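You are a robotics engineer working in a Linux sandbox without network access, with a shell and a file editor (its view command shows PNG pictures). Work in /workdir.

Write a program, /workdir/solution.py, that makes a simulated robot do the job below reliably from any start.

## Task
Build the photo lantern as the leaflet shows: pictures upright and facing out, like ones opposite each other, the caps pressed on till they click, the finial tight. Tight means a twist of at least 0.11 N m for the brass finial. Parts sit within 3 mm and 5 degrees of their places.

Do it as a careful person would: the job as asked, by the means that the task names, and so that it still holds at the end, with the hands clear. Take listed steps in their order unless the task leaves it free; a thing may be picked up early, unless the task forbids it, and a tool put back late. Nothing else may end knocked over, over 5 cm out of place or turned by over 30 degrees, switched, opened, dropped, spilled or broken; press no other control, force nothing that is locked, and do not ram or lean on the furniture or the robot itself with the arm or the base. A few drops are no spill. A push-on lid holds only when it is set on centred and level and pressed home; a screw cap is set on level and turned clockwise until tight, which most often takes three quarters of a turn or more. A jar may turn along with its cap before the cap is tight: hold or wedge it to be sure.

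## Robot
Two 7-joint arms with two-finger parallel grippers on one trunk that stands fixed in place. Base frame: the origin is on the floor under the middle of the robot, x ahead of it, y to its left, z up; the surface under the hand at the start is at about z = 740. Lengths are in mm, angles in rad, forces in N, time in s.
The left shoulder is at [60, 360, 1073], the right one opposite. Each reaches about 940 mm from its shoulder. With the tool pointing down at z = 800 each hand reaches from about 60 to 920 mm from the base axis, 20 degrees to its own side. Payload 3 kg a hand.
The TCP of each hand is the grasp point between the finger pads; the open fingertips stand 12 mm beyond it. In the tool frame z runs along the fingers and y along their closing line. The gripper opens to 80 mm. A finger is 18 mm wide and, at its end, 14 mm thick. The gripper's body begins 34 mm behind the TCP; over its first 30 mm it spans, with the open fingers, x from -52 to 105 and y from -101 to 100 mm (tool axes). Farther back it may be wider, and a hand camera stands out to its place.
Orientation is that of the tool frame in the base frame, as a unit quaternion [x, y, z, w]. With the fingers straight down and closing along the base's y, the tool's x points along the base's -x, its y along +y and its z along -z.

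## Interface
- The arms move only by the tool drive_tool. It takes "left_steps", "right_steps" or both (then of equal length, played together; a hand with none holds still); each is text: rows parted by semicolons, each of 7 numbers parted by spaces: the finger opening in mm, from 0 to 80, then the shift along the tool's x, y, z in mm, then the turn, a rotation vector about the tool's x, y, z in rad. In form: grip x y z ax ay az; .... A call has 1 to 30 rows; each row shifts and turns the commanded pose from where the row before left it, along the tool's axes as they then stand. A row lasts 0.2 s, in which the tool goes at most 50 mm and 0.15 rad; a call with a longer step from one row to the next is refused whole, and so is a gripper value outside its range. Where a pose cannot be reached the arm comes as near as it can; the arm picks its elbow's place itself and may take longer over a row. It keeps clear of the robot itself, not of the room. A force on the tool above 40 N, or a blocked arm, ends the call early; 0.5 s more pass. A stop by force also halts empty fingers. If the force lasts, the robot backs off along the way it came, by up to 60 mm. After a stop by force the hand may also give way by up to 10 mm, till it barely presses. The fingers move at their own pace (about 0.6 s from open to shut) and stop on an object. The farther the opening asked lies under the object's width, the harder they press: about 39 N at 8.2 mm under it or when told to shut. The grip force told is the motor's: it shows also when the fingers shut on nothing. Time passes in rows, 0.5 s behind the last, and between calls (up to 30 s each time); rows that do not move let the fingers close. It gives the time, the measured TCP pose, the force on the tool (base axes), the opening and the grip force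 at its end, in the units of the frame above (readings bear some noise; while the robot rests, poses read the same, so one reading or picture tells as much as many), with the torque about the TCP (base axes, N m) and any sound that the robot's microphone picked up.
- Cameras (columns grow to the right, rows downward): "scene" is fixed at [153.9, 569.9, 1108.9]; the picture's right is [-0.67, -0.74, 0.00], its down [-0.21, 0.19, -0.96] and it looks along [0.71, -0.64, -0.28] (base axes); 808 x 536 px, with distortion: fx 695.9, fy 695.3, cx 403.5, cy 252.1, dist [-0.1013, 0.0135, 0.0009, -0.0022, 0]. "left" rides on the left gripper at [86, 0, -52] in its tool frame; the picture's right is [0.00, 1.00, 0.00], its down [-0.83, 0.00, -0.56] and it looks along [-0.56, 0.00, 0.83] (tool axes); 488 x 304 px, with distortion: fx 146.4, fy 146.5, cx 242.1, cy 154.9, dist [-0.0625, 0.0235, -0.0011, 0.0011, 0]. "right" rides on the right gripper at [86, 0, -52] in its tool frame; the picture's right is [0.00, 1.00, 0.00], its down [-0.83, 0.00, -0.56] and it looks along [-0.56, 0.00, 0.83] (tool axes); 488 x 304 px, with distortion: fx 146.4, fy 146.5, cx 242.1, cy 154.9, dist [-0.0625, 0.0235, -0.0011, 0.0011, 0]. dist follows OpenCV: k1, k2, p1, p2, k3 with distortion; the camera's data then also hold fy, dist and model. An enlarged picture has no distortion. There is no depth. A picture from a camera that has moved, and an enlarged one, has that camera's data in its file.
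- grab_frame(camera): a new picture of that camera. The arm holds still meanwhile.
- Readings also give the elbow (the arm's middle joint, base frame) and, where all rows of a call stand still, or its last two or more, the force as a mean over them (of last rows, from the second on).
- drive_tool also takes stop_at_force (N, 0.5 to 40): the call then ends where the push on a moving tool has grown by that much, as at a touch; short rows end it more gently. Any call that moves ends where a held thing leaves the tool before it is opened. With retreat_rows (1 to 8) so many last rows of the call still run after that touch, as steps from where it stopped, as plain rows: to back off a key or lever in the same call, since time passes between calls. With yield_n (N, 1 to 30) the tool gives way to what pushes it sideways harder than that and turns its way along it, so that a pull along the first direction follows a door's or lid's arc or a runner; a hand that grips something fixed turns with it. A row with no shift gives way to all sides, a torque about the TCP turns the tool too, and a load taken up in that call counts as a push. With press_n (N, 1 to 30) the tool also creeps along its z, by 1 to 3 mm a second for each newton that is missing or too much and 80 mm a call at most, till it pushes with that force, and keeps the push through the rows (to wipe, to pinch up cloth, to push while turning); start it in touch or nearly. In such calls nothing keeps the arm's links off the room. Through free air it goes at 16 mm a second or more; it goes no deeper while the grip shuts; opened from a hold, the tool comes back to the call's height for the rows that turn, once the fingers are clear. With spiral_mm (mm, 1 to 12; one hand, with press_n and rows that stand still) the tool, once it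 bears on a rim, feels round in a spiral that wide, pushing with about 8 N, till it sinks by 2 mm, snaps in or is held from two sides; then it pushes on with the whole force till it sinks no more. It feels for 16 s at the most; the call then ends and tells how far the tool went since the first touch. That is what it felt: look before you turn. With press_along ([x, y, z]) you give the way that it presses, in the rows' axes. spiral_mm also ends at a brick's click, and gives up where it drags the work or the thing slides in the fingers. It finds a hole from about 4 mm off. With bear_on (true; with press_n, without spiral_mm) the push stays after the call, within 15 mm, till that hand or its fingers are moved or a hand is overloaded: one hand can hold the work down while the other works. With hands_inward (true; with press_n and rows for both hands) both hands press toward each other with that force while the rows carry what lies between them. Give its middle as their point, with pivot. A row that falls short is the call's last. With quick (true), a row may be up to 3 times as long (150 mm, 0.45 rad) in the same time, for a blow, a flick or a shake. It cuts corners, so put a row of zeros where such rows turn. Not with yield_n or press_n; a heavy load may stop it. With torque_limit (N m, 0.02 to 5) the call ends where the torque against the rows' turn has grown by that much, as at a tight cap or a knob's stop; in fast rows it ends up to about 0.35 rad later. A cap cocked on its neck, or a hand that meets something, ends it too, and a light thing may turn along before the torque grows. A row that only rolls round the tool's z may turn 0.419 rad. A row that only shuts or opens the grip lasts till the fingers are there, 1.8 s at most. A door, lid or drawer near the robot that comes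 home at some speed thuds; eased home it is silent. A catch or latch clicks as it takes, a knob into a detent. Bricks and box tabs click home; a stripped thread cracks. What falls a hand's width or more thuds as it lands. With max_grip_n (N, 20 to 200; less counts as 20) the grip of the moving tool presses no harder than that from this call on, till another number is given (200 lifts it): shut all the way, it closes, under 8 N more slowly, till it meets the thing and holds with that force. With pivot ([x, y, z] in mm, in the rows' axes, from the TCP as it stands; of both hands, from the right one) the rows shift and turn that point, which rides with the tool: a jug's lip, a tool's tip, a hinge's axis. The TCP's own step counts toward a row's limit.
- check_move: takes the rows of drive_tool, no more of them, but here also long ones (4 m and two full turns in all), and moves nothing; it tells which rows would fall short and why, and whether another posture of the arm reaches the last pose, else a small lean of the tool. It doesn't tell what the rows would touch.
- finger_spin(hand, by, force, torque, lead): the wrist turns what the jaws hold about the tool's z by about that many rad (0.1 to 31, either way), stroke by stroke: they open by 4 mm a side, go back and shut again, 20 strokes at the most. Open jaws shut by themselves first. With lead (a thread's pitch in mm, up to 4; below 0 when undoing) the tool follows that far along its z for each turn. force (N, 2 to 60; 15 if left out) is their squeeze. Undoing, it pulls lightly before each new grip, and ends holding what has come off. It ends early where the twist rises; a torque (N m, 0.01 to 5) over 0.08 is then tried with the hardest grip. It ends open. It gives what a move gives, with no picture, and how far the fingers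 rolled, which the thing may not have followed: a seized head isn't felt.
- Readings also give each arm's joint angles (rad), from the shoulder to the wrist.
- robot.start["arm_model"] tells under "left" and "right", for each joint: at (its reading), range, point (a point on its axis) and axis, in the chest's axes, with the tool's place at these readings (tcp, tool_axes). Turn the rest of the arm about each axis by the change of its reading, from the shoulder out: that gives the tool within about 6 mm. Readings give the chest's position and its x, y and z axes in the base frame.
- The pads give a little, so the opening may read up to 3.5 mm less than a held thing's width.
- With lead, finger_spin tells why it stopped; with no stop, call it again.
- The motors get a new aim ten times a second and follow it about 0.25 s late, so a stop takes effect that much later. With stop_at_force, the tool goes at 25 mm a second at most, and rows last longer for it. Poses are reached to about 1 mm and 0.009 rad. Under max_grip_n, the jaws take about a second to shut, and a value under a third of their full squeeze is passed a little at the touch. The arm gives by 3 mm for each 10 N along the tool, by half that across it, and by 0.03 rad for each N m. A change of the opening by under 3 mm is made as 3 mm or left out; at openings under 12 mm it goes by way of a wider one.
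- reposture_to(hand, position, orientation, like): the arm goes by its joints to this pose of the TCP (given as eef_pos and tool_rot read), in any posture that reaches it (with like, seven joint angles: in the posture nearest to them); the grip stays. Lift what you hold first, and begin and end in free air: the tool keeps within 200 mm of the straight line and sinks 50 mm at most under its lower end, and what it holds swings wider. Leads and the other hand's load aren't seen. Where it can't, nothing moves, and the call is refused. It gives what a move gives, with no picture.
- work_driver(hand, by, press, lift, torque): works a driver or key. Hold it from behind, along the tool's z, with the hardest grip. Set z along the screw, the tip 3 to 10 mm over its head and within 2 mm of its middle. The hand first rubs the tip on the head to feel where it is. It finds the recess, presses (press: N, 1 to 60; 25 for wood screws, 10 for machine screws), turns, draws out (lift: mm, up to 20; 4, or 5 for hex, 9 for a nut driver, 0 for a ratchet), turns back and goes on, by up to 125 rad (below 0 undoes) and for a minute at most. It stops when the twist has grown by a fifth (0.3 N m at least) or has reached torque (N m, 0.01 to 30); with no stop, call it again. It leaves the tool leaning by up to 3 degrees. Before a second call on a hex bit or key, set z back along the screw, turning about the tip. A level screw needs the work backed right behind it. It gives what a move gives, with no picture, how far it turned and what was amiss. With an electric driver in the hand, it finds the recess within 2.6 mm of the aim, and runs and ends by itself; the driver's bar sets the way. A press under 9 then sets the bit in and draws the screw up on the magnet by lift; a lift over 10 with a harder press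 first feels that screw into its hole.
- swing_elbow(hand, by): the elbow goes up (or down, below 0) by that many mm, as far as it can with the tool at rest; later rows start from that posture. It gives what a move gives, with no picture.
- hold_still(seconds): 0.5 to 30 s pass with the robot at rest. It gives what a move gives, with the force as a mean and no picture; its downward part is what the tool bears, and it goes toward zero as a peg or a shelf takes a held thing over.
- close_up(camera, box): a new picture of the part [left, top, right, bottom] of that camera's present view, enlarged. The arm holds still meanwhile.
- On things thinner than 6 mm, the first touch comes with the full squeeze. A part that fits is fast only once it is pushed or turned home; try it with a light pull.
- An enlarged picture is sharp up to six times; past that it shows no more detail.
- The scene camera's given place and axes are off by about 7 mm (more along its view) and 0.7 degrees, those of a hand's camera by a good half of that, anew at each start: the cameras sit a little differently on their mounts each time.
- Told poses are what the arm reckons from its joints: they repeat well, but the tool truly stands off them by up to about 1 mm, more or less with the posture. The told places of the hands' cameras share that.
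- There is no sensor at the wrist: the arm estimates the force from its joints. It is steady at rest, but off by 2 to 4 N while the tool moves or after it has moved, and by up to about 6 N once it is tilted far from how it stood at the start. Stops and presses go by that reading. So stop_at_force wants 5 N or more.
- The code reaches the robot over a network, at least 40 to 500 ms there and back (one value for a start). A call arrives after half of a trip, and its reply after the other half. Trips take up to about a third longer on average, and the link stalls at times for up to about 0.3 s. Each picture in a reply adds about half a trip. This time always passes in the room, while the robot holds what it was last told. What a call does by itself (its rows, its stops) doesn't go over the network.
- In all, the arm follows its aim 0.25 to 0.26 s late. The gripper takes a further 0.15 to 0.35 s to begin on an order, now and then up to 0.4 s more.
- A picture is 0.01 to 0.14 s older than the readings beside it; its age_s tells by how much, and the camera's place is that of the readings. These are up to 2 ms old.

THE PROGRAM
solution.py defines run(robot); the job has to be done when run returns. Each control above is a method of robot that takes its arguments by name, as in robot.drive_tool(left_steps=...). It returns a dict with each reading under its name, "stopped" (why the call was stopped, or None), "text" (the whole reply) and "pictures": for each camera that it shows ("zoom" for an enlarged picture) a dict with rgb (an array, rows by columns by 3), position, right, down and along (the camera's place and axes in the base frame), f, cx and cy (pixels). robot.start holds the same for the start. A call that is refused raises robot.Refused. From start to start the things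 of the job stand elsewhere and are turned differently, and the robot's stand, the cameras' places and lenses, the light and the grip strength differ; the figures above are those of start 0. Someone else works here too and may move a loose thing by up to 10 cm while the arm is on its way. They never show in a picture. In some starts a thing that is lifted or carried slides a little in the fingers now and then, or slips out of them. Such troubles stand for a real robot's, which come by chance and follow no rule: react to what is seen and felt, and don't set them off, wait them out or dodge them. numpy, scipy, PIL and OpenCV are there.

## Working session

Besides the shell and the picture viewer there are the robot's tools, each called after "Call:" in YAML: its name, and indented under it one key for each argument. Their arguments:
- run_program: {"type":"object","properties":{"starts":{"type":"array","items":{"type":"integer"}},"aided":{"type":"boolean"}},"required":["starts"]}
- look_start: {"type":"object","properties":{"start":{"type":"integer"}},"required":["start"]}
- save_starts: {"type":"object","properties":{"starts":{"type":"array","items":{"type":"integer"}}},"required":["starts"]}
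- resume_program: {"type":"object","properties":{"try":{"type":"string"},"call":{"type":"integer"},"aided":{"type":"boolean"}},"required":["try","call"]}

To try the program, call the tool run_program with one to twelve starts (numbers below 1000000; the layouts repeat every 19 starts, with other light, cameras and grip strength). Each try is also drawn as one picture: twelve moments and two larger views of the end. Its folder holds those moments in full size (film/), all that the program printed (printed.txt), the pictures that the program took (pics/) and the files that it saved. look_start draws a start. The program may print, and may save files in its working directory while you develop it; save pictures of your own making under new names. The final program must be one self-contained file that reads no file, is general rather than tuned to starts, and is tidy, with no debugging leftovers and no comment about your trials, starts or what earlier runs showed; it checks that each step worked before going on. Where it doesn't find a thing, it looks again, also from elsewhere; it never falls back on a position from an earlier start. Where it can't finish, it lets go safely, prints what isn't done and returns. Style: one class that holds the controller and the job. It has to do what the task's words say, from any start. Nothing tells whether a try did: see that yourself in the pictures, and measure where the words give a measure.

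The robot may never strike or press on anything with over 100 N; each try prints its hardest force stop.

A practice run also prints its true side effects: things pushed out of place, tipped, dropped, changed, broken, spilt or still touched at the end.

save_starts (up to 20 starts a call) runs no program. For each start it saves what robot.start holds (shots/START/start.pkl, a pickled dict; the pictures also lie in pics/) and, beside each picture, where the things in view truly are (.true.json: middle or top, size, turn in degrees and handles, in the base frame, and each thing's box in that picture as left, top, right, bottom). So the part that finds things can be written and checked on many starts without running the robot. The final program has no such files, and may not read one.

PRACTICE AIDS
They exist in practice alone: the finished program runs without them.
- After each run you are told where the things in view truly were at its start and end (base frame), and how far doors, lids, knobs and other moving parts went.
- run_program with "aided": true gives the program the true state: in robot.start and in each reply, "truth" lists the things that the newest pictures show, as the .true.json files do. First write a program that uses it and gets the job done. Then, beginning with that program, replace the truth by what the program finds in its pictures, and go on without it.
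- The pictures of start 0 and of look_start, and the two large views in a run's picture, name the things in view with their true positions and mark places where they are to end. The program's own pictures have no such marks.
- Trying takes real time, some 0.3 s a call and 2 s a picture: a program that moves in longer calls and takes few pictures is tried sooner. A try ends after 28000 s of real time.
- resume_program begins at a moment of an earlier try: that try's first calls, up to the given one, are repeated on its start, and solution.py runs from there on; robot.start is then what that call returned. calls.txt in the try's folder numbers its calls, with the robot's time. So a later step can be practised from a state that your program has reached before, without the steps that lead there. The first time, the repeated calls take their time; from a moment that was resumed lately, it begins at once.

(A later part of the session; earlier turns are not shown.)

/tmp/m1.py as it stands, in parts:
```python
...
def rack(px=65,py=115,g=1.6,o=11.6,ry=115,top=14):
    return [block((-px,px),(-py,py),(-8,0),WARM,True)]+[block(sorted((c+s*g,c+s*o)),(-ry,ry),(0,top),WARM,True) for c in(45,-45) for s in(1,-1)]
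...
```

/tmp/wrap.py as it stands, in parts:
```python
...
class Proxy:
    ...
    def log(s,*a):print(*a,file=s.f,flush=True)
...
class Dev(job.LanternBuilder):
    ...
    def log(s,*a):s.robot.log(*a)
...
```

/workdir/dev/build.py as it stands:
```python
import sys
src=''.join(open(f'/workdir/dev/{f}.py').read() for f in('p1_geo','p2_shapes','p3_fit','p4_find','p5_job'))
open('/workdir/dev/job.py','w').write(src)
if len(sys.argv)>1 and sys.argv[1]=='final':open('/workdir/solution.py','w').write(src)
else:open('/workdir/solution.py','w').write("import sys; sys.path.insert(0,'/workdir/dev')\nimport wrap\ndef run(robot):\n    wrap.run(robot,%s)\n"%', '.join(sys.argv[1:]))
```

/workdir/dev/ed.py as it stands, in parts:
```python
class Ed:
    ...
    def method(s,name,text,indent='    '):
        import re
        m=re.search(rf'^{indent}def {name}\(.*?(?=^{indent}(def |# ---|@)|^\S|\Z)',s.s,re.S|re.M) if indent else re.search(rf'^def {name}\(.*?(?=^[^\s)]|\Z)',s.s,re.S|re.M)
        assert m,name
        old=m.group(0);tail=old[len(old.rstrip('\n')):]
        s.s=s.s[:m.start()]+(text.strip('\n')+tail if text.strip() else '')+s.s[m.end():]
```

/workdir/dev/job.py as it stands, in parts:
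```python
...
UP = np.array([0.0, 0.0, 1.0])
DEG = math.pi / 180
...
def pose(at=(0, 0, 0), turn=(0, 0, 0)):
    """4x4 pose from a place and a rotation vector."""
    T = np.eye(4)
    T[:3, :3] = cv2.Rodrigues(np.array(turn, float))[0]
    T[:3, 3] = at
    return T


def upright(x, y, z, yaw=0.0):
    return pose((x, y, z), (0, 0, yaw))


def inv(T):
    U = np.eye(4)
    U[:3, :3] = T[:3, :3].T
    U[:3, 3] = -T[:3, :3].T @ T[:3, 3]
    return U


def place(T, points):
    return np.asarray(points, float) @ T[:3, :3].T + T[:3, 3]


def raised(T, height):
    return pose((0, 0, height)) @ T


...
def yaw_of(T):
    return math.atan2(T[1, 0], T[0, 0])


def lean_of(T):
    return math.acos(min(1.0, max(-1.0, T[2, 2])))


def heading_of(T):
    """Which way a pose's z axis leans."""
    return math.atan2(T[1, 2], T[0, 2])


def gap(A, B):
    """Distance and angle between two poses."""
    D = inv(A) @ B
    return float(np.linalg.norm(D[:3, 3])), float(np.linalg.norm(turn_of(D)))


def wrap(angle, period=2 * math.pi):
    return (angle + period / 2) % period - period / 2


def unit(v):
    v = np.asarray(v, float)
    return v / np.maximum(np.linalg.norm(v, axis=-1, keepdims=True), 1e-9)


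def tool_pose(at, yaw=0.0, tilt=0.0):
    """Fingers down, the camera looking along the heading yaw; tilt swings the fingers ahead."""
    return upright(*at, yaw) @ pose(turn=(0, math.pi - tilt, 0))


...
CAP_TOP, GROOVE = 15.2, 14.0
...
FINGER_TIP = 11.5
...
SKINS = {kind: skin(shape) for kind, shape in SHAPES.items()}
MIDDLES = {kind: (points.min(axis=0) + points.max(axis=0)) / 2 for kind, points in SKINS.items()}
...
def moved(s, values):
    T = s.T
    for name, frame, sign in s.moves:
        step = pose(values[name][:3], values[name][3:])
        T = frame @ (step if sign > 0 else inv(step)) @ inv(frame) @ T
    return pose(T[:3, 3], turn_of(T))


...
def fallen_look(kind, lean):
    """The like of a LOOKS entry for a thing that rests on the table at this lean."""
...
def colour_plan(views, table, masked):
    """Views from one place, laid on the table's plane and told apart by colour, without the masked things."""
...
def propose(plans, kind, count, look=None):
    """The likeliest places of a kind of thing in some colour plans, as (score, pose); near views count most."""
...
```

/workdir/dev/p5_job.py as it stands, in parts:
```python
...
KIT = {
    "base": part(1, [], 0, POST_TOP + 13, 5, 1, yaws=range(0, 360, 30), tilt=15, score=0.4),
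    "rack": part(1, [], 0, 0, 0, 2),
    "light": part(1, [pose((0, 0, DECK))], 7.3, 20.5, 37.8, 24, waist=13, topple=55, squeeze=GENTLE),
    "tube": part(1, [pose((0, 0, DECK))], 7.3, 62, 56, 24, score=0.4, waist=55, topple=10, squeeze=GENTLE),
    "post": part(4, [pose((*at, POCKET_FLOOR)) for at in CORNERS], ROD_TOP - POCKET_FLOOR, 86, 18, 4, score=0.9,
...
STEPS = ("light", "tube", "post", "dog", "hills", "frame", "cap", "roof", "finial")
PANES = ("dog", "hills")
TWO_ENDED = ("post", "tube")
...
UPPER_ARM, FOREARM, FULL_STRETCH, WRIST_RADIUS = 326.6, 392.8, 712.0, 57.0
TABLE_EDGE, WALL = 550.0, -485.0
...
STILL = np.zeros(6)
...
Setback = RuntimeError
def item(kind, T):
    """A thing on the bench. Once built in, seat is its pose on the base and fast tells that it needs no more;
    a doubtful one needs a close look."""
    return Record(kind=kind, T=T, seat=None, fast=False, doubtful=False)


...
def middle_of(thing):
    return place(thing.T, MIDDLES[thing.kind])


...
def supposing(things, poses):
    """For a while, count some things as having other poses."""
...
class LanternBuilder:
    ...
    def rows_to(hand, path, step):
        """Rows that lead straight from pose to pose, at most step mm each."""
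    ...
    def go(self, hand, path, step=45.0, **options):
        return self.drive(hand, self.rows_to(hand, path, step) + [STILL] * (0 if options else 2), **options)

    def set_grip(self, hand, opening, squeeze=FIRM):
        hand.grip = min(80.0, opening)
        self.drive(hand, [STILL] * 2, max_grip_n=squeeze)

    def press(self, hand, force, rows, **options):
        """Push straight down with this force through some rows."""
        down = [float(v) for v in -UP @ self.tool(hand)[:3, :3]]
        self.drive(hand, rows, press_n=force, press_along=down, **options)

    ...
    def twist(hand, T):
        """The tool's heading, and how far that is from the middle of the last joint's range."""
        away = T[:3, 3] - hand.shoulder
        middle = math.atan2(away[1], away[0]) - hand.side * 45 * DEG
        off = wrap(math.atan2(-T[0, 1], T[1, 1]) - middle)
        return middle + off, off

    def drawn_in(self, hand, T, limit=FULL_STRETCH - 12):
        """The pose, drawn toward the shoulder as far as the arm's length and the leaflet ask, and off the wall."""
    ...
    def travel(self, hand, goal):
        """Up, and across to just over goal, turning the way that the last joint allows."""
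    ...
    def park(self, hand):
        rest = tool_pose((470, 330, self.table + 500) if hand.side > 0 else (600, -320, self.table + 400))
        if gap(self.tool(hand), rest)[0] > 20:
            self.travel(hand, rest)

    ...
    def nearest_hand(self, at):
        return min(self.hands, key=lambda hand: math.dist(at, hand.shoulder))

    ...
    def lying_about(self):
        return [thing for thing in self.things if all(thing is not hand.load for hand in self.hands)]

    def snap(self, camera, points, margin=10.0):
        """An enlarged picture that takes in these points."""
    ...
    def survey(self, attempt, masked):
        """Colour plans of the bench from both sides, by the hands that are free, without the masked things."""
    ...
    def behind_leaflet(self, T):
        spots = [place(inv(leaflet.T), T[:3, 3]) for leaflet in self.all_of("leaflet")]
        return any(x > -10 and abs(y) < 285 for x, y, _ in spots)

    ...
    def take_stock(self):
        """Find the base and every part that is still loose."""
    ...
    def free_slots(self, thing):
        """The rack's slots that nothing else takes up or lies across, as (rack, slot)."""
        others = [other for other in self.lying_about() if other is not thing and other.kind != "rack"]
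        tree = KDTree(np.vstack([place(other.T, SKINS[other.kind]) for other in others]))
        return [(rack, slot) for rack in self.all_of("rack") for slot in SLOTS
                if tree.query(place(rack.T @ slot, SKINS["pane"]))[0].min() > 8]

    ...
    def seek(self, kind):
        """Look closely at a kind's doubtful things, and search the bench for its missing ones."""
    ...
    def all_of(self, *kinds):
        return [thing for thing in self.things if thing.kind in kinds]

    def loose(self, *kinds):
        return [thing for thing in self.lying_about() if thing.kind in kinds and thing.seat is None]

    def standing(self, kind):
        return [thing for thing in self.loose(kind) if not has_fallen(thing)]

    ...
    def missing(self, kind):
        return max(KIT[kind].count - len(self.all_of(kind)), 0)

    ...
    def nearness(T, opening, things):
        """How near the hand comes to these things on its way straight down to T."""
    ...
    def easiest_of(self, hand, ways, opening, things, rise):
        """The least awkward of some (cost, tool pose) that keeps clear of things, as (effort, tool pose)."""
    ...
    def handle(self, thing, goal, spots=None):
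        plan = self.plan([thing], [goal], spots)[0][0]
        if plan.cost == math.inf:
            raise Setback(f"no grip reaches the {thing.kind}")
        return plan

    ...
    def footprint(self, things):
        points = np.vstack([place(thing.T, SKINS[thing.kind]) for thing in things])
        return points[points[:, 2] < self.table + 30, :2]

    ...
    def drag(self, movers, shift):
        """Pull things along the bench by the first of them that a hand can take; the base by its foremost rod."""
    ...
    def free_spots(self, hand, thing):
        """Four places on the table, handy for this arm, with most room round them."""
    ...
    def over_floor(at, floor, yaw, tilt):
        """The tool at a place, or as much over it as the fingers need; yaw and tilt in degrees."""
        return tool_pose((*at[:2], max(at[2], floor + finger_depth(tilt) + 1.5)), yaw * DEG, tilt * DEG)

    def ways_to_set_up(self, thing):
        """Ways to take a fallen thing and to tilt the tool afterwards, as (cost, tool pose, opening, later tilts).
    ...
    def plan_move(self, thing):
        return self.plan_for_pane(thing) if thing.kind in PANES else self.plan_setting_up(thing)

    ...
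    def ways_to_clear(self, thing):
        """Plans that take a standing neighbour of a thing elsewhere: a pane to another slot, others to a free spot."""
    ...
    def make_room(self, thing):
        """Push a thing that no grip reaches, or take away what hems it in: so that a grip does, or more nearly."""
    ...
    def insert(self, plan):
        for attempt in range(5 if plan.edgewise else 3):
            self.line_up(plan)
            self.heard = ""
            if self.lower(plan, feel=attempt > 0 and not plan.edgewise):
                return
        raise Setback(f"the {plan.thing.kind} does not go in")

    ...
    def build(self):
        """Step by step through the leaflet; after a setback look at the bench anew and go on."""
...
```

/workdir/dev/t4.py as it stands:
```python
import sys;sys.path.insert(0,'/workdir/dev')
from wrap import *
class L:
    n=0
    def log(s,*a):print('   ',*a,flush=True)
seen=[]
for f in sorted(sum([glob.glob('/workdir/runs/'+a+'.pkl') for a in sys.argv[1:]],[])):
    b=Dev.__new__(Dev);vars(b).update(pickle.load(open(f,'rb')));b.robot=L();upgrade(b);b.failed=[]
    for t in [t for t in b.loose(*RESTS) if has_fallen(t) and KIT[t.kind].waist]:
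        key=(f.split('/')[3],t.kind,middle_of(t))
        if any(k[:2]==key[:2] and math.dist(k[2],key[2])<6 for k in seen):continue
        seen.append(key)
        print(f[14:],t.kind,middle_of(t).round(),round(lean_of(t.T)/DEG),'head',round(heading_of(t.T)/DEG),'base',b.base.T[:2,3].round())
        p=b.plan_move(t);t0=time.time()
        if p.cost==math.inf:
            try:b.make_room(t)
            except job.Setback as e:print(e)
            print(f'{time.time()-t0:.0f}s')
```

View /tmp/a.png

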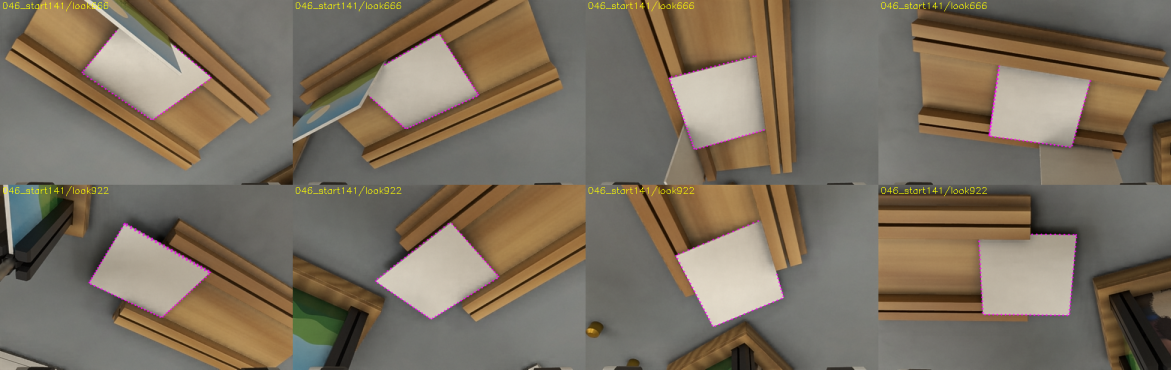

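```bash
cd /workdir/dev; cat ed.py; cat > /tmp/e.py <<'E'
import sys;sys.path.insert(0,'/workdir/dev')
from ed import Ed
with Ed('p5_job.py') as e:
    e.method('survey','''    def survey(self, attempt, masked):
        """Colour plans of the bench from both sides, by the hands that are free, without the masked things."""
        free = [hand for hand in self.hands if not hand.load]
        masked = [*masked, *(hand.load for hand in self.hands if hand.load)]
        x, y, yaw = OUTLOOKS[attempt]
        plans = []
        for side in (1, -1):
            hand = max(free, key=lambda hand: hand.side * side)
            self.park(self.other(hand))
            hand.grip = 80.0
            across = side * y if hand.side == side else side * 40
            spot = tool_pose((x, across, self.table + 290), -side * yaw * DEG, (0 if yaw else 12) * DEG)
            self.travel(hand, self.drawn_in(hand, spot))
            views = [self.snap(hand.name, [(ahead, across + aside, self.table + 20)], 135)
                     for ahead in (650, 880) for aside in (-250, 0, 230)]
            plans.append(colour_plan(views, self.table, masked))
            self.greys[hand.name] = plans[-1].grey
        return plans
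''')
    e('''UPPER_ARM, FOREARM''','''OUTLOOKS = ((620, 190, 0), (660, 260, 0), (570, 130, 0), (800, 130, 90))
UPPER_ARM, FOREARM''')
    e('''        if thing and all(math.dist(middle_of(thing), middle_of(other)) > 10 for other in self.all_of(*STEPS)):
            self.things.append(thing)
''','''        if thing and not self.is_known(thing):
            self.things.append(thing)

    def is_known(self, thing):
        """Whether a find coincides with a part that is known already."""
        return any(KDTree(place(other.T, SKINS[other.kind] * (0.5, 0.5, 1))).query(middle_of(thing))[0] < 8
                   for other in self.all_of(*(PANES if thing.kind in PANES else [thing.kind])))
''')
    e('''        for attempt in range(3):
            if not self.missing(kind):
                return
            plans = self.survey(attempt, [thing''','''        for attempt, outlook in enumerate((0, 3, 1, 2)):
            if not self.missing(kind):
                return
            plans = self.survey(outlook, [thing''')
    e('''                      for score, T in propose(plans, kind, 3, fallen_look(kind, lean))]
''','''                      for score, T in propose(plans, kind, 5, fallen_look(kind, lean))]
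''')
    e('''            for _, T in sorted(places, key=lambda found: -found[0]):
                guess = item(kind, T)
                fresh = all(math.dist(middle_of(guess)[:2], at) > 16 for at in tried) and not self.behind_leaflet(T)
                if self.missing(kind) and fresh and len(tried) < 2 * attempt + 2:
''','''            for _, T in sorted(places, key=lambda found: max(abs(found[1][1, 3]) - 420, 0) / 100 - found[0]):
                guess = item(kind, T)
                fresh = all(math.dist(middle_of(guess)[:2], at) > 16 for at in tried) and not self.behind_leaflet(T)
                if self.missing(kind) and fresh and len(tried) < 2 * attempt + 1:
''')
    e.method('free_shifts','''    def free_moves(self, movers, moves, ignored=()):
        """Of some (shift, turn), those that keep things on the table and no nearer than 6 mm or now to others."""
        own, pivot = self.footprint(movers), (*middle_of(movers[0])[:2], 0)
        bottom = min(place(mover.T, SKINS[mover.kind])[:, 2].min() for mover in movers)
        paths = [(move, np.array([place(slid(pivot, *move, s), own)[:, :2] for s in np.linspace(0, 1, 11)]))
                 for move in moves if np.percentile(own[:, 0], 20) + move[0][0] > TABLE_EDGE + 10 or move[0][0] > -1]
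        for other in self.lying_about() + self.underlays:
            if all(other is not thing for thing in (*movers, *ignored)):
                points = self.footprint([other])
                for some in (points, points[points[:, 2] > bottom + 4]):
                    tree = KDTree(some[:, :2])
                    touches = [np.isfinite(tree.query(path, distance_upper_bound=6)[0]).sum(axis=1) for _, path in paths]
                    paths = [path for path, touch in zip(paths, touches) if touch.max() <= 1.15 * touch[0]]
        return [move for move, _ in paths]

    def free_shifts(self, movers, distance, headings, ignored=()):
        moves = [(distance * np.array([math.cos(a * DEG), math.sin(a * DEG), 0]), 0) for a in headings]
        return [shift for shift, _ in self.free_moves(movers, moves, ignored)]
''')
    e('''return points[points[:, 2] < self.table + 30, :2]''','''return points[points[:, 2] < max(self.table + 30, points[:, 2].min() + 5)]''')
    e('''if KDTree(others).query(place(T''','''if KDTree(others[:, :2]).query(place(T''')
    e('''def has_fallen(thing):''','''def slid(pivot, shift, turn, share=1.0):
    """A move along the bench: a turn about the pivot and a shift, or some share of both."""
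    return upright(*(pivot + share * shift), share * turn) @ pose(np.negative(pivot))


def has_fallen(thing):''')
    e.method('ways_to_set_up','''    def ways_to_set_up(self, thing):
        """Ways to take a fallen thing and to tilt the tool afterwards, as (cost, tool pose, opening, later tilts).

        Taken across its axis, it is turned toward upright: so far that it drops on its foot, or else onto its side.
        """
        kit, points, tilts = KIT[thing.kind], SKINS[thing.kind], range(-60, 61, 5)
        ends = [thing.T] + [thing.T @ pose(2 * MIDDLES[thing.kind], (math.pi, 0, 0))] * (thing.kind in TWO_ENDED)
        for T, skew, tilt in itertools.product(ends, range(0, 360, 15), tilts):
            lean, yaw = lean_of(T) / DEG, heading_of(T) / DEG + skew
            if has_fallen(thing) and (skew % 180 == 0 or lean > 170):
                left = {last: abs(lean + (last - tilt) * (1 if skew == 180 else -1)) for last in tilts}
                later = {last: left[last] / 4 if left[last] <= kit.topple else 25 + abs(left[last] - 90) / 2
                         for last in tilts}
                take = self.over_floor(place(T, (0, 0, kit.waist)), self.floor_under(thing), yaw, tilt)
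                for narrow in (0, 7):
                    opening = min(80.0, np.ptp(points[:, 1]) + kit.spare - narrow)
                    yield (tilt / 40) ** 2 + narrow / 2, take, opening, later

    def ways_to_move(self, thing):
        """The like of ways_to_set_up for a thing that is hemmed in or far off: taken askew or short, and only moved."""
        kit, points, floor = KIT[thing.kind], place(thing.T, SKINS[thing.kind]), self.floor_under(thing)
        slender = thing.kind == "post" and has_fallen(thing)
        skews = [skew for skew in range(0, 360, 15) if abs(wrap(skew, 180)) <= kit.skew or not has_fallen(thing)]
        for along, lean in itertools.product((0, 19, -19, 38, -38), (0, 15, -15)) if slender else [(0, 0)]:
            at = place(thing.T, (0, 0, SKINS[thing.kind][:, 2].mean() + along))
            for skew, tilt in itertools.product(skews, range(-60, 61, 10)):
                take = self.over_floor(at, floor + abs(lean) / 2.5, heading_of(thing.T) / DEG + skew, tilt)
                take = take @ pose(turn=(lean * DEG, 0, 0))
                x, y, z = place(inv(take), points).T
                y, z = y[np.abs(x) < 10], z[np.abs(x) < 10]
                for short, spare in ((0, 12), (0, 6), (5, 6), (10, 6)) if len(y) else ():
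                    reached = y[z + short < FINGER_TIP - 2]
                    if np.ptp(y) + spare <= 80 and len(reached) and np.ptp(reached) > (0.8 if lean else 0.97) * np.ptp(y):
                        cost = (tilt / 40) ** 2 + 44 + abs(wrap(skew, 90)) / 5 + short - spare / 3 + abs(along) / 10
                        yield (cost + abs(lean) / 2, take @ pose((0, (y.min() + y.max()) / 2, -short)),
                               np.ptp(y) + spare, {tilt: 0})

    def floor_under(self, thing):
        """How low the fingers may reach beside a thing."""
        bottom = place(thing.T, SKINS[thing.kind])[:, 2].min()
        return max(bottom + (bottom > self.table + 6), self.table)
''')
    e('''        for (cost, take, opening, later), hand in itertools.product(sorted(self.ways_to_set_up(thing), key=first), self.hands):
''','''        ways = sorted([*self.ways_to_set_up(thing), *self.ways_to_move(thing)], key=first)
        for (cost, take, opening, later), hand in itertools.product(ways, self.hands):
''')
    e('''    def settled(self, thing, shift):
        """How a thing would lie after a shift: on the bare table, once it is off what props it."""
        T = pose(shift) @ thing.T
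''','''    def pressing_points(self, thing):
        """Places on top of a lying thing where a push downward does not tip it."""
        points = place(thing.T, SKINS[thing.kind])
        others = self.footprint([other for other in self.lying_about() if other is not thing])
        borne = points[(points[:, 2] < self.table + 2.5) | (KDTree(others).query(points)[0] < 5), :2]
        if len(borne) < 3 or thing.kind not in ("post", *PANES) or np.ptp(points[:, 2]) > 40:
            return []
        hull, across = cv2.convexHull(borne.astype(np.float32)), (-27, 0, 27) if thing.kind in PANES else (0,)
        spots = place(thing.T, [MIDDLES[thing.kind] + (0, y, z) for y in across for z in (-34, -17, 0, 17, 34)])
        return [spot + UP * np.ptp(SKINS[thing.kind][:, 0]) / 2 for spot in spots
                if cv2.pointPolygonTest(hull, spot[:2].tolist(), True) > 1]

    def ways_to_slide(self, thing):
        """Ways to press on a lying thing with the shut fingertips and take it along: (effort, hand, tool, move)."""
        others, middle, holds = [other for other in self.things if other is not thing], middle_of(thing), []
        for spot, yaw, tilt in itertools.product(self.pressing_points(thing), range(0, 360, 15), range(-50, 51, 10)):
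            tool = raised(self.tips_at(spot, yaw, tilt), 2.5)
            for hand in self.hands:
                cost = (tilt / 40) ** 2 + math.dist(spot, middle) / 20
                holds.append((self.easiest_of(hand, [(cost, tool)], 0, self.things, 20)[0], hand, tool))
        holds = sorted((hold for hold in holds if hold[0] < math.inf), key=first)
        holds = holds[::1 + len(holds) // 40]
        moves = [(distance * np.array([math.cos(a * DEG), math.sin(a * DEG), 0]), turn * DEG)
                 for distance in (20, 40, 70, 110) for a in range(0, 360, 20) for turn in (0, 15, -15, 35, -35, 60, -60)
                 if abs(turn) <= distance]
        moves = self.free_moves([thing], moves) if holds else []
        for move in sorted(moves, key=lambda move: self.remoteness(middle + move[0]) + 10 * abs(move[1])):
            for effort, hand, tool in holds:
                path = [slid(middle, *move, s) @ tool for s in (1, 0.5, 0.75, 0.25)]
                if all(self.easiest_of(hand, [(0, T)], 0, others, 20)[0] < math.inf for T in path):
                    yield effort, hand, tool, slid(middle, *move)
                    break

    def slide(self, thing, hand, tool, move):
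        self.touch_down(thing, hand, tool, 8)
        thing.T, thing.doubtful = self.settled(thing, move), True
        self.press(hand, 8, [STILL] * 4)
        self.press(hand, 8, self.rows_to(hand, [move @ hand.aim], 2.5))
        self.go(hand, [raised(hand.aim, 30)], 10)
        self.take_stock()

    def remoteness(self, at):
        return math.dist(at[:2], self.nearest_hand(at).shoulder[:2])

    def settled(self, thing, move):
        """How a thing would lie after a move: on the bare table, once it is off what props it."""
        T = move @ thing.T
''')
    e('''                tool = tool_pose((*behind, floor), yaw * DEG, tilt * DEG) @ pose((-9 * np.sign(tilt), 0, -FINGER_TIP))
''','''                tool = self.tips_at((*behind, floor), yaw, tilt)
''')
    e('''    def ways_to_push(self, thing):''','''    @staticmethod
    def tips_at(at, yaw, tilt):
        """The tool with the lowest edge of its fingertips at a place; yaw and tilt in degrees."""
        return tool_pose(at, yaw * DEG, tilt * DEG) @ pose((-9 * np.sign(tilt), 0, -FINGER_TIP))

    def ways_to_push(self, thing):''')
    e.method('push','''    def touch_down(self, thing, hand, tool, beyond):
        """Lower the shut fingertips to a pose and so far beyond it; tells whether they touched."""
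        self.park(self.other(hand))
        self.handled, hand.grip = thing, 0.0
        self.failed.append(tool)
        self.travel(hand, tool)
        self.go(hand, [raised(tool, 25)], 30, stop_at_force=9)
        return self.go(hand, [raised(tool, -beyond)], 2, stop_at_force=7)

    def push(self, thing, hand, tool, shift):
        start = raised(hand.aim, 0.7) if self.touch_down(thing, hand, tool, 5) else tool
        lead = self.nearness(start, 0, [thing]) + 3
        thing.T, thing.doubtful = self.settled(thing, pose(shift)), True
        self.go(hand, [start])
        self.go(hand, [pose(shift + lead * unit(shift)) @ start], 4, stop_at_force=15)
        self.go(hand, [pose(-3 * unit(shift)) @ hand.aim, raised(hand.aim, 30)], 10)
        self.take_stock()
''')
    e.method('ways_to_clear','''    def ways_to_clear(self, other):
        """Plans that take a standing thing elsewhere, each with its goal: a pane to another slot, others to a free spot."""
        if other.kind in PANES:
            goals = [(rack.T @ slot, rack, slot) for rack, slot in self.free_slots(other)
                     if gap(rack.T @ slot, other.T)[0] > 50 and gap(rack.T @ slot, other.T)[1] < 1]
        else:
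            spots = self.free_spots(self.nearest_hand(middle_of(other)), other)[:2]
            goals = [(upright(*spot, self.table, yaw_of(other.T)), None, None) for spot in spots]
        for (T, host, seat), (plan,) in zip(goals, self.plan([other], [T for T, _, _ in goals])):
            if plan.cost < math.inf:
                plan.host, plan.seat, plan.entry = host, seat, GROOVE
                plan.origin = other.T if host else plan.put @ inv(plan.take)
                yield plan, T

    def ways_to_give_way(self, thing):
        """Shifts of the lantern away from a thing, each with the small parts that have to be cleared for it."""
        movers, away = self.lantern(), self.base.T[:3, 3] - middle_of(thing)
        small = [other for other in self.loose("cap", "finial", "roof") if other is not thing and not has_fallen(other)]
        for distance in (25, 45, 70, 100) if np.linalg.norm(away) < 230 else ():
            for shift in self.free_shifts(movers, distance, range(0, 360, 30), small):
                if shift @ unit(away) > 0.3 * distance:
                    yield shift, [other for other in small if not self.free_moves(
                        movers, [(shift, 0)], [rest for rest in self.lying_about() if rest is not other])]

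    def shift_lantern(self, shift, hindrances):
        """Clear the way, then pull the lantern along."""
        underlays, self.underlays = self.underlays, self.underlays + [item("base", pose(shift) @ self.base.T)]
        plans = [plan for other in hindrances[:1] for plan, _ in self.ways_to_clear(other)]
        self.underlays = underlays
        if plans:
            self.relocate(plans[0])
        elif hindrances:
            raise Setback(f"the {hindrances[0].kind} is in the lantern's way")
        else:
            self.drag(self.lantern(), shift)
''')
    e.method('make_room','''    def make_room(self, thing):
        """Shift a thing that no grip reaches, or take away what hems it in: so that a grip does, or more nearly."""
        def prospect(movers, poses):
            with supposing(movers, poses):
                middle = middle_of(thing)
                crowding = sum(max(130 - self.distance(thing, other), 0) * np.ptp(SKINS[other.kind][:, 2]) / 500
                               for other in self.loose("base", *STEPS) if other is not thing)
                trouble = (middle[2] - self.table) / 2 + max(self.remoteness(middle) - 770, 0) / 2 + crowding
                return min(self.plan_move(thing).cost, 90 + trouble)

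        options, lantern = [], self.lantern()
        for effort, hand, tool, shift in itertools.islice(self.ways_to_push(thing), 12):
            cost = prospect([thing], [self.settled(thing, pose(shift))]) + np.linalg.norm(shift) / 8 + effort
            options.append((cost, self.push, (thing, hand, tool, shift)))
        for effort, hand, tool, move in itertools.islice(self.ways_to_slide(thing), 30):
            cost = prospect([thing], [self.settled(thing, move)]) + gap(tool, move @ tool)[0] / 12 + effort
            options.append((cost, self.slide, (thing, hand, tool, move)))
        for other in self.loose(*STEPS):
            if other is not thing and not has_fallen(other) and self.distance(thing, other) < 110:
                for plan, T in self.ways_to_clear(other):
                    options.append((prospect([other], [T]) + plan.cost / 2 + 8, self.relocate, (plan,)))
        for shift, hindrances in self.ways_to_give_way(thing):
            cost = prospect(lantern, [pose(shift) @ mover.T for mover in lantern]) + np.linalg.norm(shift) / 8
            options.append((cost + 12 + 5 * len(hindrances), self.shift_lantern, (shift, hindrances)))
        if not options:
            raise Setback(f"no grip reaches the {thing.kind}")
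        _, remedy, arguments = min(options, key=lambda option: option[0] + 3 * self.remedies.count(option[1]))
        self.remedies.append(remedy)
        remedy(*arguments)
''')
with Ed('wrap.py') as e:
    e('''    def relocate(s,p):
        if inspect.stack(0)[1].function=='make_room':''','''    def slide(s,thing,hand,tool,move):
        s.log('SETUP slide',thing.kind,f'{hand.name} at {tool[:3,3]} yaw {s.twist(hand,tool)[0]/DEG:.0f} tilt {math.asin(-tool[2,0])/DEG:.0f} to {place(move,middle_of(thing))} turn {yaw_of(move)/DEG:.0f}')
        if hasattr(s.robot,'start'):super().slide(thing,hand,tool,move)
    def shift_lantern(s,shift,h):
        s.log('SETUP lantern',shift,[o.kind for o in h]);super().shift_lantern(shift,h)
    def relocate(s,p):
        if inspect.stack(0)[1].function in('make_room','shift_lantern'):''')
E
python3 /tmp/e.py; python3 build.py; (python3 /tmp/t4.py 046_start142/setup409 046_start142/setup449 046_start142/setup492 046_start141/setup715 046_start140/setup3* > /tmp/o1 2>&1 & python3 /tmp/t4.py 046_start146/setup976 046_start146/setup1164 046_start147/setup363 046_start147/setup1102 > /tmp/o2 2>&1; wait); cat /tmp/o1 /tmp/o2 | cut -c1-200
```

```text
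class Ed:
    def __init__(s,f):s.f='/workdir/dev/'+f;s.s=open(s.f).read()
    def __enter__(s):return s
    def __exit__(s,t,*a):
        if t is None:open(s.f,'w').write(s.s)
    def __call__(s,a,b):
        assert s.s.count(a)==1,(s.s.count(a),a)
        s.s=s.s.replace(a,b)
    def method(s,name,text,indent='    '):
        import re
        m=re.search(rf'^{indent}def {name}\(.*?(?=^{indent}(def |# ---|@)|^\S|\Z)',s.s,re.S|re.M) if indent else re.search(rf'^def {name}\(.*?(?=^[^\s)]|\Z)',s.s,re.S|re.M)
        assert m,name
        old=m.group(0);tail=old[len(old.rstrip('\n')):]
        s.s=s.s[:m.start()]+(text.strip('\n')+tail if text.strip() else '')+s.s[m.end():]
046_start141/setup715.pkl hills [785. 243. 757.] 90 head -88 base [753.  25.]
    SETUP none hills
    SETUP slide hills left at [764.07 225.31 780.63] yaw -0 tilt 20 to [681.93 205.55 757.08] turn -60
63s
046_start142/setup409.pkl post [ 880. -220.  761.] 90 head -114 base [714.  13.]
    SETUP post right cost 55.0 yaw 66 tilt 30 at [ 864.54 -254.54  768.55] str 691 bend 0 > yaw 90 tilt 30 at [ 620.   -220.    757.41] str 492 bend 0 lean 90 None (0s)
046_start142/setup449.pkl post [ 889. -209.  761.] 90 head -107 base [715.  13.]
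    SETUP post right cost 58.5 yaw 67 tilt 20 at [ 885.89 -207.32  772.83] str 695 bend 0 > yaw 90 tilt 20 at [ 620.   -220.    764.41] str 490 bend 0 lean 91 None (1s)
046_start142/setup492.pkl post [ 919. -213.  749.] 90 head -89 base [714.  14.]
    SETUP none post
    SETUP slide post right at [ 916.08 -212.11  774.69] yaw 165 tilt -50 to [ 899.9  -321.23  748.8 ] turn -15
39s
046_start146/setup1164.pkl hills [845.  79. 740.] 90 head -45 base [675.  33.]
    SETUP none hills
    SETUP slide hills left at [828.04 105.44 756.85] yaw -165 tilt -10 to [805.29  79.46 740.26] turn -35
21s
046_start146/setup976.pkl hills [840. 112. 755.] 100 head -39 base [707.  30.]
    SETUP none hills
    SETUP lantern [-25.   0.   0.] []
    WAY post [-25.   0.   0.]
26s
046_start147/setup1102.pkl post [916.  72. 749.] 90 head 167 base [720. -17.]
    SETUP post left cost 66.7 yaw -201 tilt -30 at [880.31  84.97 761.2 ] str 709 bend 0 > yaw -120 tilt -30 at [620.   220.   764.16] str 488 bend 0 lean 91 None (1s)
046_start147/setup1102.pkl hills [822.  65. 763.] 84 head -117 base [720. -17.]
    SETUP none hills
    SETUP lantern [-21.65 -12.5    0.  ] []
    WAY post [-21.65 -12.5    0.  ]
4s
```

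```bash
cd /workdir/dev; cat > /tmp/e.py <<'E'
import sys;sys.path.insert(0,'/workdir/dev')
from ed import Ed
with Ed('p5_job.py') as e:
    e.method('make_room','''    def prospect(self, thing, movers, poses):
        """The effort to take a thing once some things have other poses; if no grip will do, how bad its place is."""
        with supposing(movers, poses):
            middle = middle_of(thing)
            crowding = sum(max(130 - self.distance(thing, other), 0) * np.ptp(SKINS[other.kind][:, 2]) / 500
                           for other in self.loose("base", *STEPS) if other is not thing)
            trouble = (middle[2] - self.table) / 2 + max(self.remoteness(middle) - 770, 0) / 2 + crowding
            return min(self.plan_move(thing).cost, 90 + trouble)

    def remedies_for(self, thing):
        """What may be done for a thing that no grip reaches, as (cost, method, arguments)."""
        for effort, hand, tool, shift in itertools.islice(self.ways_to_push(thing), 12):
            cost = self.prospect(thing, [thing], [self.settled(thing, pose(shift))]) + np.linalg.norm(shift) / 8
            yield cost + effort, self.push, (thing, hand, tool, shift)
        for effort, hand, tool, move in itertools.islice(self.ways_to_slide(thing), 30):
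            cost = self.prospect(thing, [thing], [self.settled(thing, move)]) + gap(tool, move @ tool)[0] / 12
            yield cost + effort, self.slide, (thing, hand, tool, move)
        for other in self.loose(*STEPS):
            if other is not thing and not has_fallen(other) and self.distance(thing, other) < 110:
                for plan, T in self.ways_to_clear(other):
                    yield self.prospect(thing, [other], [T]) + plan.cost / 2 + 8, self.relocate, (plan,)
        lantern = self.lantern()
        for shift, hindrances in self.ways_to_give_way(thing):
            cost = self.prospect(thing, lantern, [pose(shift) @ mover.T for mover in lantern]) + np.linalg.norm(shift) / 8
            yield cost + 12 + 5 * len(hindrances), self.shift_lantern, (shift, hindrances)

    def make_room(self, thing):
        """Shift a thing that no grip reaches, or take away what hems it in: so that a grip does, or more nearly."""
        options = list(self.remedies_for(thing))
        if not options:
            raise Setback(f"no grip reaches the {thing.kind}")
        _, remedy, arguments = min(options, key=lambda option: option[0] + 3 * self.remedies.count(option[1]))
        self.remedies.append(remedy)
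        remedy(*arguments)
''')
with Ed('wrap.py') as e:
    e('''    def shift_lantern(s''','''    def remedies_for(s,t):
        t0=time.time();R=list(super().remedies_for(t));best={}
        for c,m,a in sorted(R,key=lambda r:r[0]):best.setdefault(m.__name__,[]).append(c)
        s.log('SETUP options',' '.join(f'{k}:{len(v)} '+'/'.join(f'{c:.0f}' for c in v[:3]) for k,v in best.items()),f'{time.time()-t0:.0f}s');return R
    def shift_lantern(s''')
E
python3 /tmp/e.py; python3 build.py; (python3 /tmp/t4.py 046_start147/setup363 046_start146/setup1028 046_start145/setup38* > /tmp/o1 2>&1 & python3 /tmp/t4.py 046_start146/setup976 046_start147/setup1145 > /tmp/o2 2>&1; wait); cat /tmp/o1 /tmp/o2 | cut -c1-200; grep "====" /workdir/runs/046_start146/log.txt | tail -8 | cut -c1-30
```

```text
046_start146/setup1028.pkl hills [840. 112. 756.] 100 head -39 base [689.  25.]
    SETUP none hills
    SETUP options slide:30 49/52/52 shift_lantern:17 54/56/59 push:12 60/146/146 29s
    SETUP slide hills left at [845.43 140.72 782.02] yaw -60 tilt 30 to [802.66  98.27 755.59] turn -35
29s
046_start147/setup363.pkl post [916.  73. 749.] 90 head 167 base [737.   7.]
    SETUP none post
    SETUP options shift_lantern:17 181/181/181 16s
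    SETUP lantern [-21.65  12.5    0.  ] []
    WAY post [-21.65  12.5    0.  ]
16s
046_start146/setup976.pkl hills [840. 112. 755.] 100 head -39 base [707.  30.]
    SETUP none hills
    SETUP options shift_lantern:20 56/58/61 slide:29 142/143/145 push:8 153/154/156 28s
    SETUP lantern [-25.   0.   0.] []
    WAY post [-25.   0.   0.]
28s
046_start147/setup1145.pkl post [916.  72. 749.] 90 head 167 base [708. -21.]
    SETUP post left cost 66.7 yaw -201 tilt -30 at [880.31  84.97 761.2 ] str 709 bend 0 > yaw -120 tilt -30 at [620.   220.   764.16] str 488 bend 0 lean 91 None (1s)
046_start147/setup1145.pkl hills [822.  65. 765.] 83 head -117 base [708. -21.]
    SETUP none hills
    SETUP options shift_lantern:20 172/174/175 6s
    SETUP lantern [-45.   0.   0.] ['cap']
    SETUP clear cap left [627.88  36.06 747.76] > [660.   220.   757.39]
8s
==== dog call 578 real 882 cpu
==== dog call 631 real 950 cpu
==== dog call 712 real 1073 cp
==== hills call 864 real 1314 
==== hills call 912 real 1389 
==== hills call 944 real 1427 
==== hills call 1183 real 1918
==== hills call 1216 real 1984
```

```bash
cd /workdir/dev; cat > /tmp/e.py <<'E'
import sys;sys.path.insert(0,'/workdir/dev')
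from ed import Ed
with Ed('p5_job.py') as e:
    e('''[pose(shift) @ plan.hand.aim], 4, stop_at_force=25)''','''[pose(shift + 3 * unit(shift)) @ plan.hand.aim], 4, stop_at_force=25)''')
E
python3 /tmp/e.py
cat > /tmp/x.py <<'E'
def main(b):
    start=int(os.getcwd().split('start')[-1].split('/')[0].split('_')[0])
    b.drops=[];b.until='tube';b.leave=lambda:None;b.build()
    kind='post' if start%2 else 'dog'
    t=min(b.standing(kind),key=lambda t:t.T[0,3]+abs(t.T[1,3])/4)
    p=b.handle(t,upright(640,230 if kind=='dog' else 180,b.table,0)) if kind=='dog' else b.handle(t,t.T)
    b.take(p);h=p.hand
    if kind=='dog':
        b.travel(h,p.put);b.go(h,[raised(p.put,1)],20);b.go(h,[pose((-25,0,-3))@p.put@pose(turn=(0.0,0,0))],5,stop_at_force=8)
    else:
        G=tool_pose((640,170,b.table+60),60*DEG,45*DEG)
        G[2,3]=b.table+80;b.travel(h,G);b.go(h,[G],20)
    h.load=None;t.doubtful=True;b.set_grip(h,70);b.go(h,[raised(h.aim,60)],20)
    b.take_stock();b.seek(kind)
    for want in ((30,0),(60,35),(40,-35),(70,0)):
        t=[t for t in b.loose(kind) if has_fallen(t)][0];m=middle_of(t);hd=heading_of(t.T)
        W=list(b.ways_to_slide(t))
        w=min(W,key=lambda w:abs(np.linalg.norm(place(w[3],m)-m)-want[0])+abs(yaw_of(w[3])/DEG-want[1])+np.linalg.norm(place(w[3],m)[:2]-(640,240))/5)
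        b.slide(t,*w[1:]);b.seek(kind)
        t=[t for t in b.loose(kind) if has_fallen(t)][0]
        b.log('RESULT wanted',place(w[3],m)-m,round(yaw_of(w[3])/DEG),'got',middle_of(t)-m,round(wrap(heading_of(t.T)-hd,math.pi)/DEG))
E
python3 build.py "None,0,'/tmp/x.py'"
```

```text
(no output)
```

Call:
run_program:
  starts: [144,145]

```text
start 144: the program ran to its end; ended at 79 s after 86 calls; force stops 0; side effects: none; picture: runs/047_start144/film.png
truly, at the start (base frame, mm): lantern base middle [720.0, 21.0, 804.0], turned -108.0 degrees; battery tea light middle [676.0, 150.0, 760.0], turned -154.0 degrees; diffuser tube middle [615.0, 251.0, 775.0], turned -164.0 degrees; top frame middle [690.0, -321.0, 752.0], turned -63.0 degrees; lantern roof middle [723.0, -132.0, 766.0], turned -85.0 degrees; corner post middle [863.0, -152.0, 798.0], turned -101.0 degrees; dog picture pane middle [764.0, 296.0, 791.0], turned -92.0 degrees; corner post middle [853.0, -207.0, 798.0], turned -101.0 degrees; hills picture pane middle [760.0, 184.0, 791.0], turned -92.0 degrees; corner post middle [842.0, -262.0, 798.0], turned -101.0 degrees; dog picture pane middle [850.0, 181.0, 791.0], turned -92.0 degrees; corner post middle [831.0, -317.0, 798.0], turned -101.0 degrees; hills picture pane middle [854.0, 293.0, 791.0], turned -92.0 degrees; push cap middle [615.0, 79.0, 747.0], turned -174.0 degrees; push cap middle [586.0, 30.0, 747.0], turned 167.0 degrees; push cap middle [599.0, -8.0, 747.0], turned -175.0 degrees
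truly, at the end (base frame, mm): lantern base middle [720.0, 21.0, 804.0], turned -108.0 degrees; battery tea light middle [676.0, 150.0, 760.0], turned -154.0 degrees; diffuser tube middle [615.0, 251.0, 775.0], turned -164.0 degrees; top frame middle [690.0, -321.0, 752.0], turned -63.0 degrees; lantern roof middle [723.0, -132.0, 766.0], turned -85.0 degrees; corner post middle [863.0, -152.0, 798.0], turned -101.0 degrees; dog picture pane middle [764.0, 296.0, 791.0], turned -92.0 degrees; corner post middle [853.0, -207.0, 798.0], turned -101.0 degrees; hills picture pane middle [760.0, 184.0, 791.0], turned -92.0 degrees; corner post middle [842.0, -262.0, 798.0], turned -101.0 degrees; dog picture pane middle [850.0, 181.0, 791.0], turned -92.0 degrees; corner post middle [831.0, -317.0, 798.0], turned -101.0 degrees; hills picture pane middle [854.0, 293.0, 791.0], turned -92.0 degrees; push cap middle [615.0, 79.0, 747.0], turned -174.0 degrees; push cap middle [586.0, 30.0, 747.0], turned 167.0 degrees; push cap middle [599.0, -8.0, 747.0], turned -175.0 degrees
r/dev/job.py", line 2317, in build
    self.advance(next(kind for kind in STEPS if self.lacking(kind)))
    ~~~~~~~~~~~~^^^^^^^^^^^^^^^^^^^^^^^^^^^^^^^^^^^^^^^^^^^^^^^^^^^^
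  File "/workdir/dev/wrap.py", line 102, in advance
    pickle.dump(d,open(f'state{s.robot.n}.pkl','wb'));s.log(f'==== {kind} call {s.robot.n} real {time.time()-s.robot.t0:.0f} cpu {time.process_time():.0f}')
    ~~~~~~~~~~~^^^^^^^^^^^^^^^^^^^^^^^^^^^^^^^^^^^^^^
AttributeError: Can't get local object 'main.<locals>.<lambda>'

start 145: the program ran to its end; ended at 115 s after 104 calls; force stops 0; side effects: none; picture: runs/047_start145/film.png
truly, at the start (base frame, mm): lantern base middle [762.0, 5.0, 804.0], turned -74.0 degrees; battery tea light middle [648.0, 155.0, 760.0], turned -162.0 degrees; diffuser tube middle [649.0, 264.0, 775.0], turned 175.0 degrees; top frame middle [692.0, -301.0, 752.0], turned -89.0 degrees; lantern roof middle [741.0, -159.0, 766.0], turned -86.0 degrees; corner post middle [838.0, -151.0, 798.0], turned -93.0 degrees; dog picture pane middle [733.0, 291.0, 791.0], turned -82.0 degrees; corner post middle [836.0, -206.0, 798.0], turned -93.0 degrees; hills picture pane middle [748.0, 180.0, 791.0], turned -82.0 degrees; corner post middle [833.0, -262.0, 798.0], turned -93.0 degrees; dog picture pane middle [837.0, 191.0, 791.0], turned -82.0 degrees; corner post middle [830.0, -318.0, 798.0], turned -93.0 degrees; hills picture pane middle [822.0, 302.0, 791.0], turned -82.0 degrees; push cap middle [581.0, 91.0, 747.0], turned 175.0 degrees; push cap middle [618.0, 72.0, 747.0], turned 161.0 degrees; push cap middle [624.0, -13.0, 747.0], turned -147.0 degrees
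truly, at the end (base frame, mm): lantern base middle [762.0, 5.0, 804.0], turned -74.0 degrees; battery tea light middle [648.0, 155.0, 760.0], turned -162.0 degrees; diffuser tube middle [649.0, 264.0, 775.0], turned 175.0 degrees; top frame middle [692.0, -301.0, 752.0], turned -89.0 degrees; lantern roof middle [741.0, -159.0, 766.0], turned -86.0 degrees; corner post middle [838.0, -151.0, 798.0], turned -93.0 degrees; dog picture pane middle [733.0, 291.0, 791.0], turned -82.0 degrees; corner post middle [836.0, -206.0, 798.0], turned -93.0 degrees; hills picture pane middle [748.0, 180.0, 791.0], turned -82.0 degrees; corner post middle [833.0, -262.0, 798.0], turned -93.0 degrees; dog picture pane middle [837.0, 191.0, 791.0], turned -82.0 degrees; corner post middle [830.0, -318.0, 798.0], turned -93.0 degrees; hills picture pane middle [822.0, 302.0, 791.0], turned -82.0 degrees; push cap middle [581.0, 91.0, 747.0], turned 175.0 degrees; push cap middle [618.0, 72.0, 747.0], turned 161.0 degrees; push cap middle [624.0, -13.0, 747.0], turned -147.0 degrees
r/dev/job.py", line 2317, in build
    self.advance(next(kind for kind in STEPS if self.lacking(kind)))
    ~~~~~~~~~~~~^^^^^^^^^^^^^^^^^^^^^^^^^^^^^^^^^^^^^^^^^^^^^^^^^^^^
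  File "/workdir/dev/wrap.py", line 102, in advance
    pickle.dump(d,open(f'state{s.robot.n}.pkl','wb'));s.log(f'==== {kind} call {s.robot.n} real {time.time()-s.robot.t0:.0f} cpu {time.process_time():.0f}')
    ~~~~~~~~~~~^^^^^^^^^^^^^^^^^^^^^^^^^^^^^^^^^^^^^^
AttributeError: Can't get local object 'main.<locals>.<lambda>'
```

```bash
cd /workdir/dev; sed -i 's/b.leave=lambda:None/type(b).leave=lambda s:None/' /tmp/x.py
```

```text
(no output)
```

Call:
run_program:
  starts: [144,145]

```text
start 144: the program ran to its end; ended at 558 s after 373 calls; force stops 0; side effects: none; picture: runs/048_start144/film.png
truly, at the start (base frame, mm): lantern base middle [720.0, 21.0, 804.0], turned -108.0 degrees; battery tea light middle [676.0, 150.0, 760.0], turned -154.0 degrees; diffuser tube middle [615.0, 251.0, 775.0], turned -164.0 degrees; top frame middle [690.0, -321.0, 752.0], turned -63.0 degrees; lantern roof middle [723.0, -132.0, 766.0], turned -85.0 degrees; corner post middle [863.0, -152.0, 798.0], turned -101.0 degrees; dog picture pane middle [764.0, 296.0, 791.0], turned -92.0 degrees; corner post middle [853.0, -207.0, 798.0], turned -101.0 degrees; hills picture pane middle [760.0, 184.0, 791.0], turned -92.0 degrees; corner post middle [842.0, -262.0, 798.0], turned -101.0 degrees; dog picture pane middle [850.0, 181.0, 791.0], turned -92.0 degrees; corner post middle [831.0, -317.0, 798.0], turned -101.0 degrees; hills picture pane middle [854.0, 293.0, 791.0], turned -92.0 degrees; push cap middle [615.0, 79.0, 747.0], turned -174.0 degrees; push cap middle [586.0, 30.0, 747.0], turned 167.0 degrees; push cap middle [599.0, -8.0, 747.0], turned -175.0 degrees
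truly, at the end (base frame, mm): lantern base middle [720.0, 21.0, 804.0], turned -108.0 degrees; battery tea light middle [721.0, 21.0, 784.0], turned 128.0 degrees; diffuser tube middle [721.0, 21.0, 799.0], turned 163.0 degrees; top frame middle [690.0, -321.0, 752.0], turned -63.0 degrees; lantern roof middle [723.0, -132.0, 766.0], turned -85.0 degrees; corner post middle [863.0, -152.0, 798.0], turned -101.0 degrees; dog picture pane middle [666.0, 273.0, 741.0], turned -85.0 degrees; corner post middle [853.0, -207.0, 798.0], turned -101.0 degrees; hills picture pane middle [759.0, 184.0, 791.0], turned -92.0 degrees; corner post middle [842.0, -262.0, 798.0], turned -101.0 degrees; dog picture pane middle [849.0, 181.0, 791.0], turned -92.0 degrees; corner post middle [831.0, -317.0, 798.0], turned -101.0 degrees; hills picture pane middle [853.0, 293.0, 791.0], turned -92.0 degrees; push cap middle [615.0, 79.0, 747.0], turned -174.0 degrees; push cap middle [586.0, 30.0, 747.0], turned 167.0 degrees; push cap middle [599.0, -8.0, 747.0], turned -175.0 degrees

start 145: the program ran to its end; ended at 573 s after 386 calls; force stops 0; side effects: none; picture: runs/048_start145/film.png
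truly, at the start (base frame, mm): lantern base middle [762.0, 5.0, 804.0], turned -74.0 degrees; battery tea light middle [648.0, 155.0, 760.0], turned -162.0 degrees; diffuser tube middle [649.0, 264.0, 775.0], turned 175.0 degrees; top frame middle [692.0, -301.0, 752.0], turned -89.0 degrees; lantern roof middle [741.0, -159.0, 766.0], turned -86.0 degrees; corner post middle [838.0, -151.0, 798.0], turned -93.0 degrees; dog picture pane middle [733.0, 291.0, 791.0], turned -82.0 degrees; corner post middle [836.0, -206.0, 798.0], turned -93.0 degrees; hills picture pane middle [748.0, 180.0, 791.0], turned -82.0 degrees; corner post middle [833.0, -262.0, 798.0], turned -93.0 degrees; dog picture pane middle [837.0, 191.0, 791.0], turned -82.0 degrees; corner post middle [830.0, -318.0, 798.0], turned -93.0 degrees; hills picture pane middle [822.0, 302.0, 791.0], turned -82.0 degrees; push cap middle [581.0, 91.0, 747.0], turned 175.0 degrees; push cap middle [618.0, 72.0, 747.0], turned 161.0 degrees; push cap middle [624.0, -13.0, 747.0], turned -147.0 degrees
truly, at the end (base frame, mm): lantern base middle [762.0, 5.0, 804.0], turned -74.0 degrees; battery tea light middle [763.0, 4.0, 784.0], turned 94.0 degrees; diffuser tube middle [763.0, 5.0, 799.0], turned 131.0 degrees; top frame middle [692.0, -301.0, 752.0], turned -89.0 degrees; lantern roof middle [741.0, -159.0, 766.0], turned -86.0 degrees; corner post middle [651.0, 296.0, 749.0], turned -15.0 degrees; dog picture pane middle [733.0, 291.0, 791.0], turned -82.0 degrees; corner post middle [836.0, -207.0, 798.0], turned -93.0 degrees; hills picture pane middle [748.0, 180.0, 791.0], turned -82.0 degrees; corner post middle [833.0, -263.0, 798.0], turned -93.0 degrees; dog picture pane middle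 [837.0, 191.0, 791.0], turned -82.0 degrees; corner post middle [830.0, -318.0, 798.0], turned -93.0 degrees; hills picture pane middle [822.0, 302.0, 791.0], turned -82.0 degrees; push cap middle [581.0, 91.0, 747.0], turned 175.0 degrees; push cap middle [618.0, 72.0, 747.0], turned 161.0 degrees; push cap middle [624.0, -13.0, 747.0], turned -147.0 degrees
```

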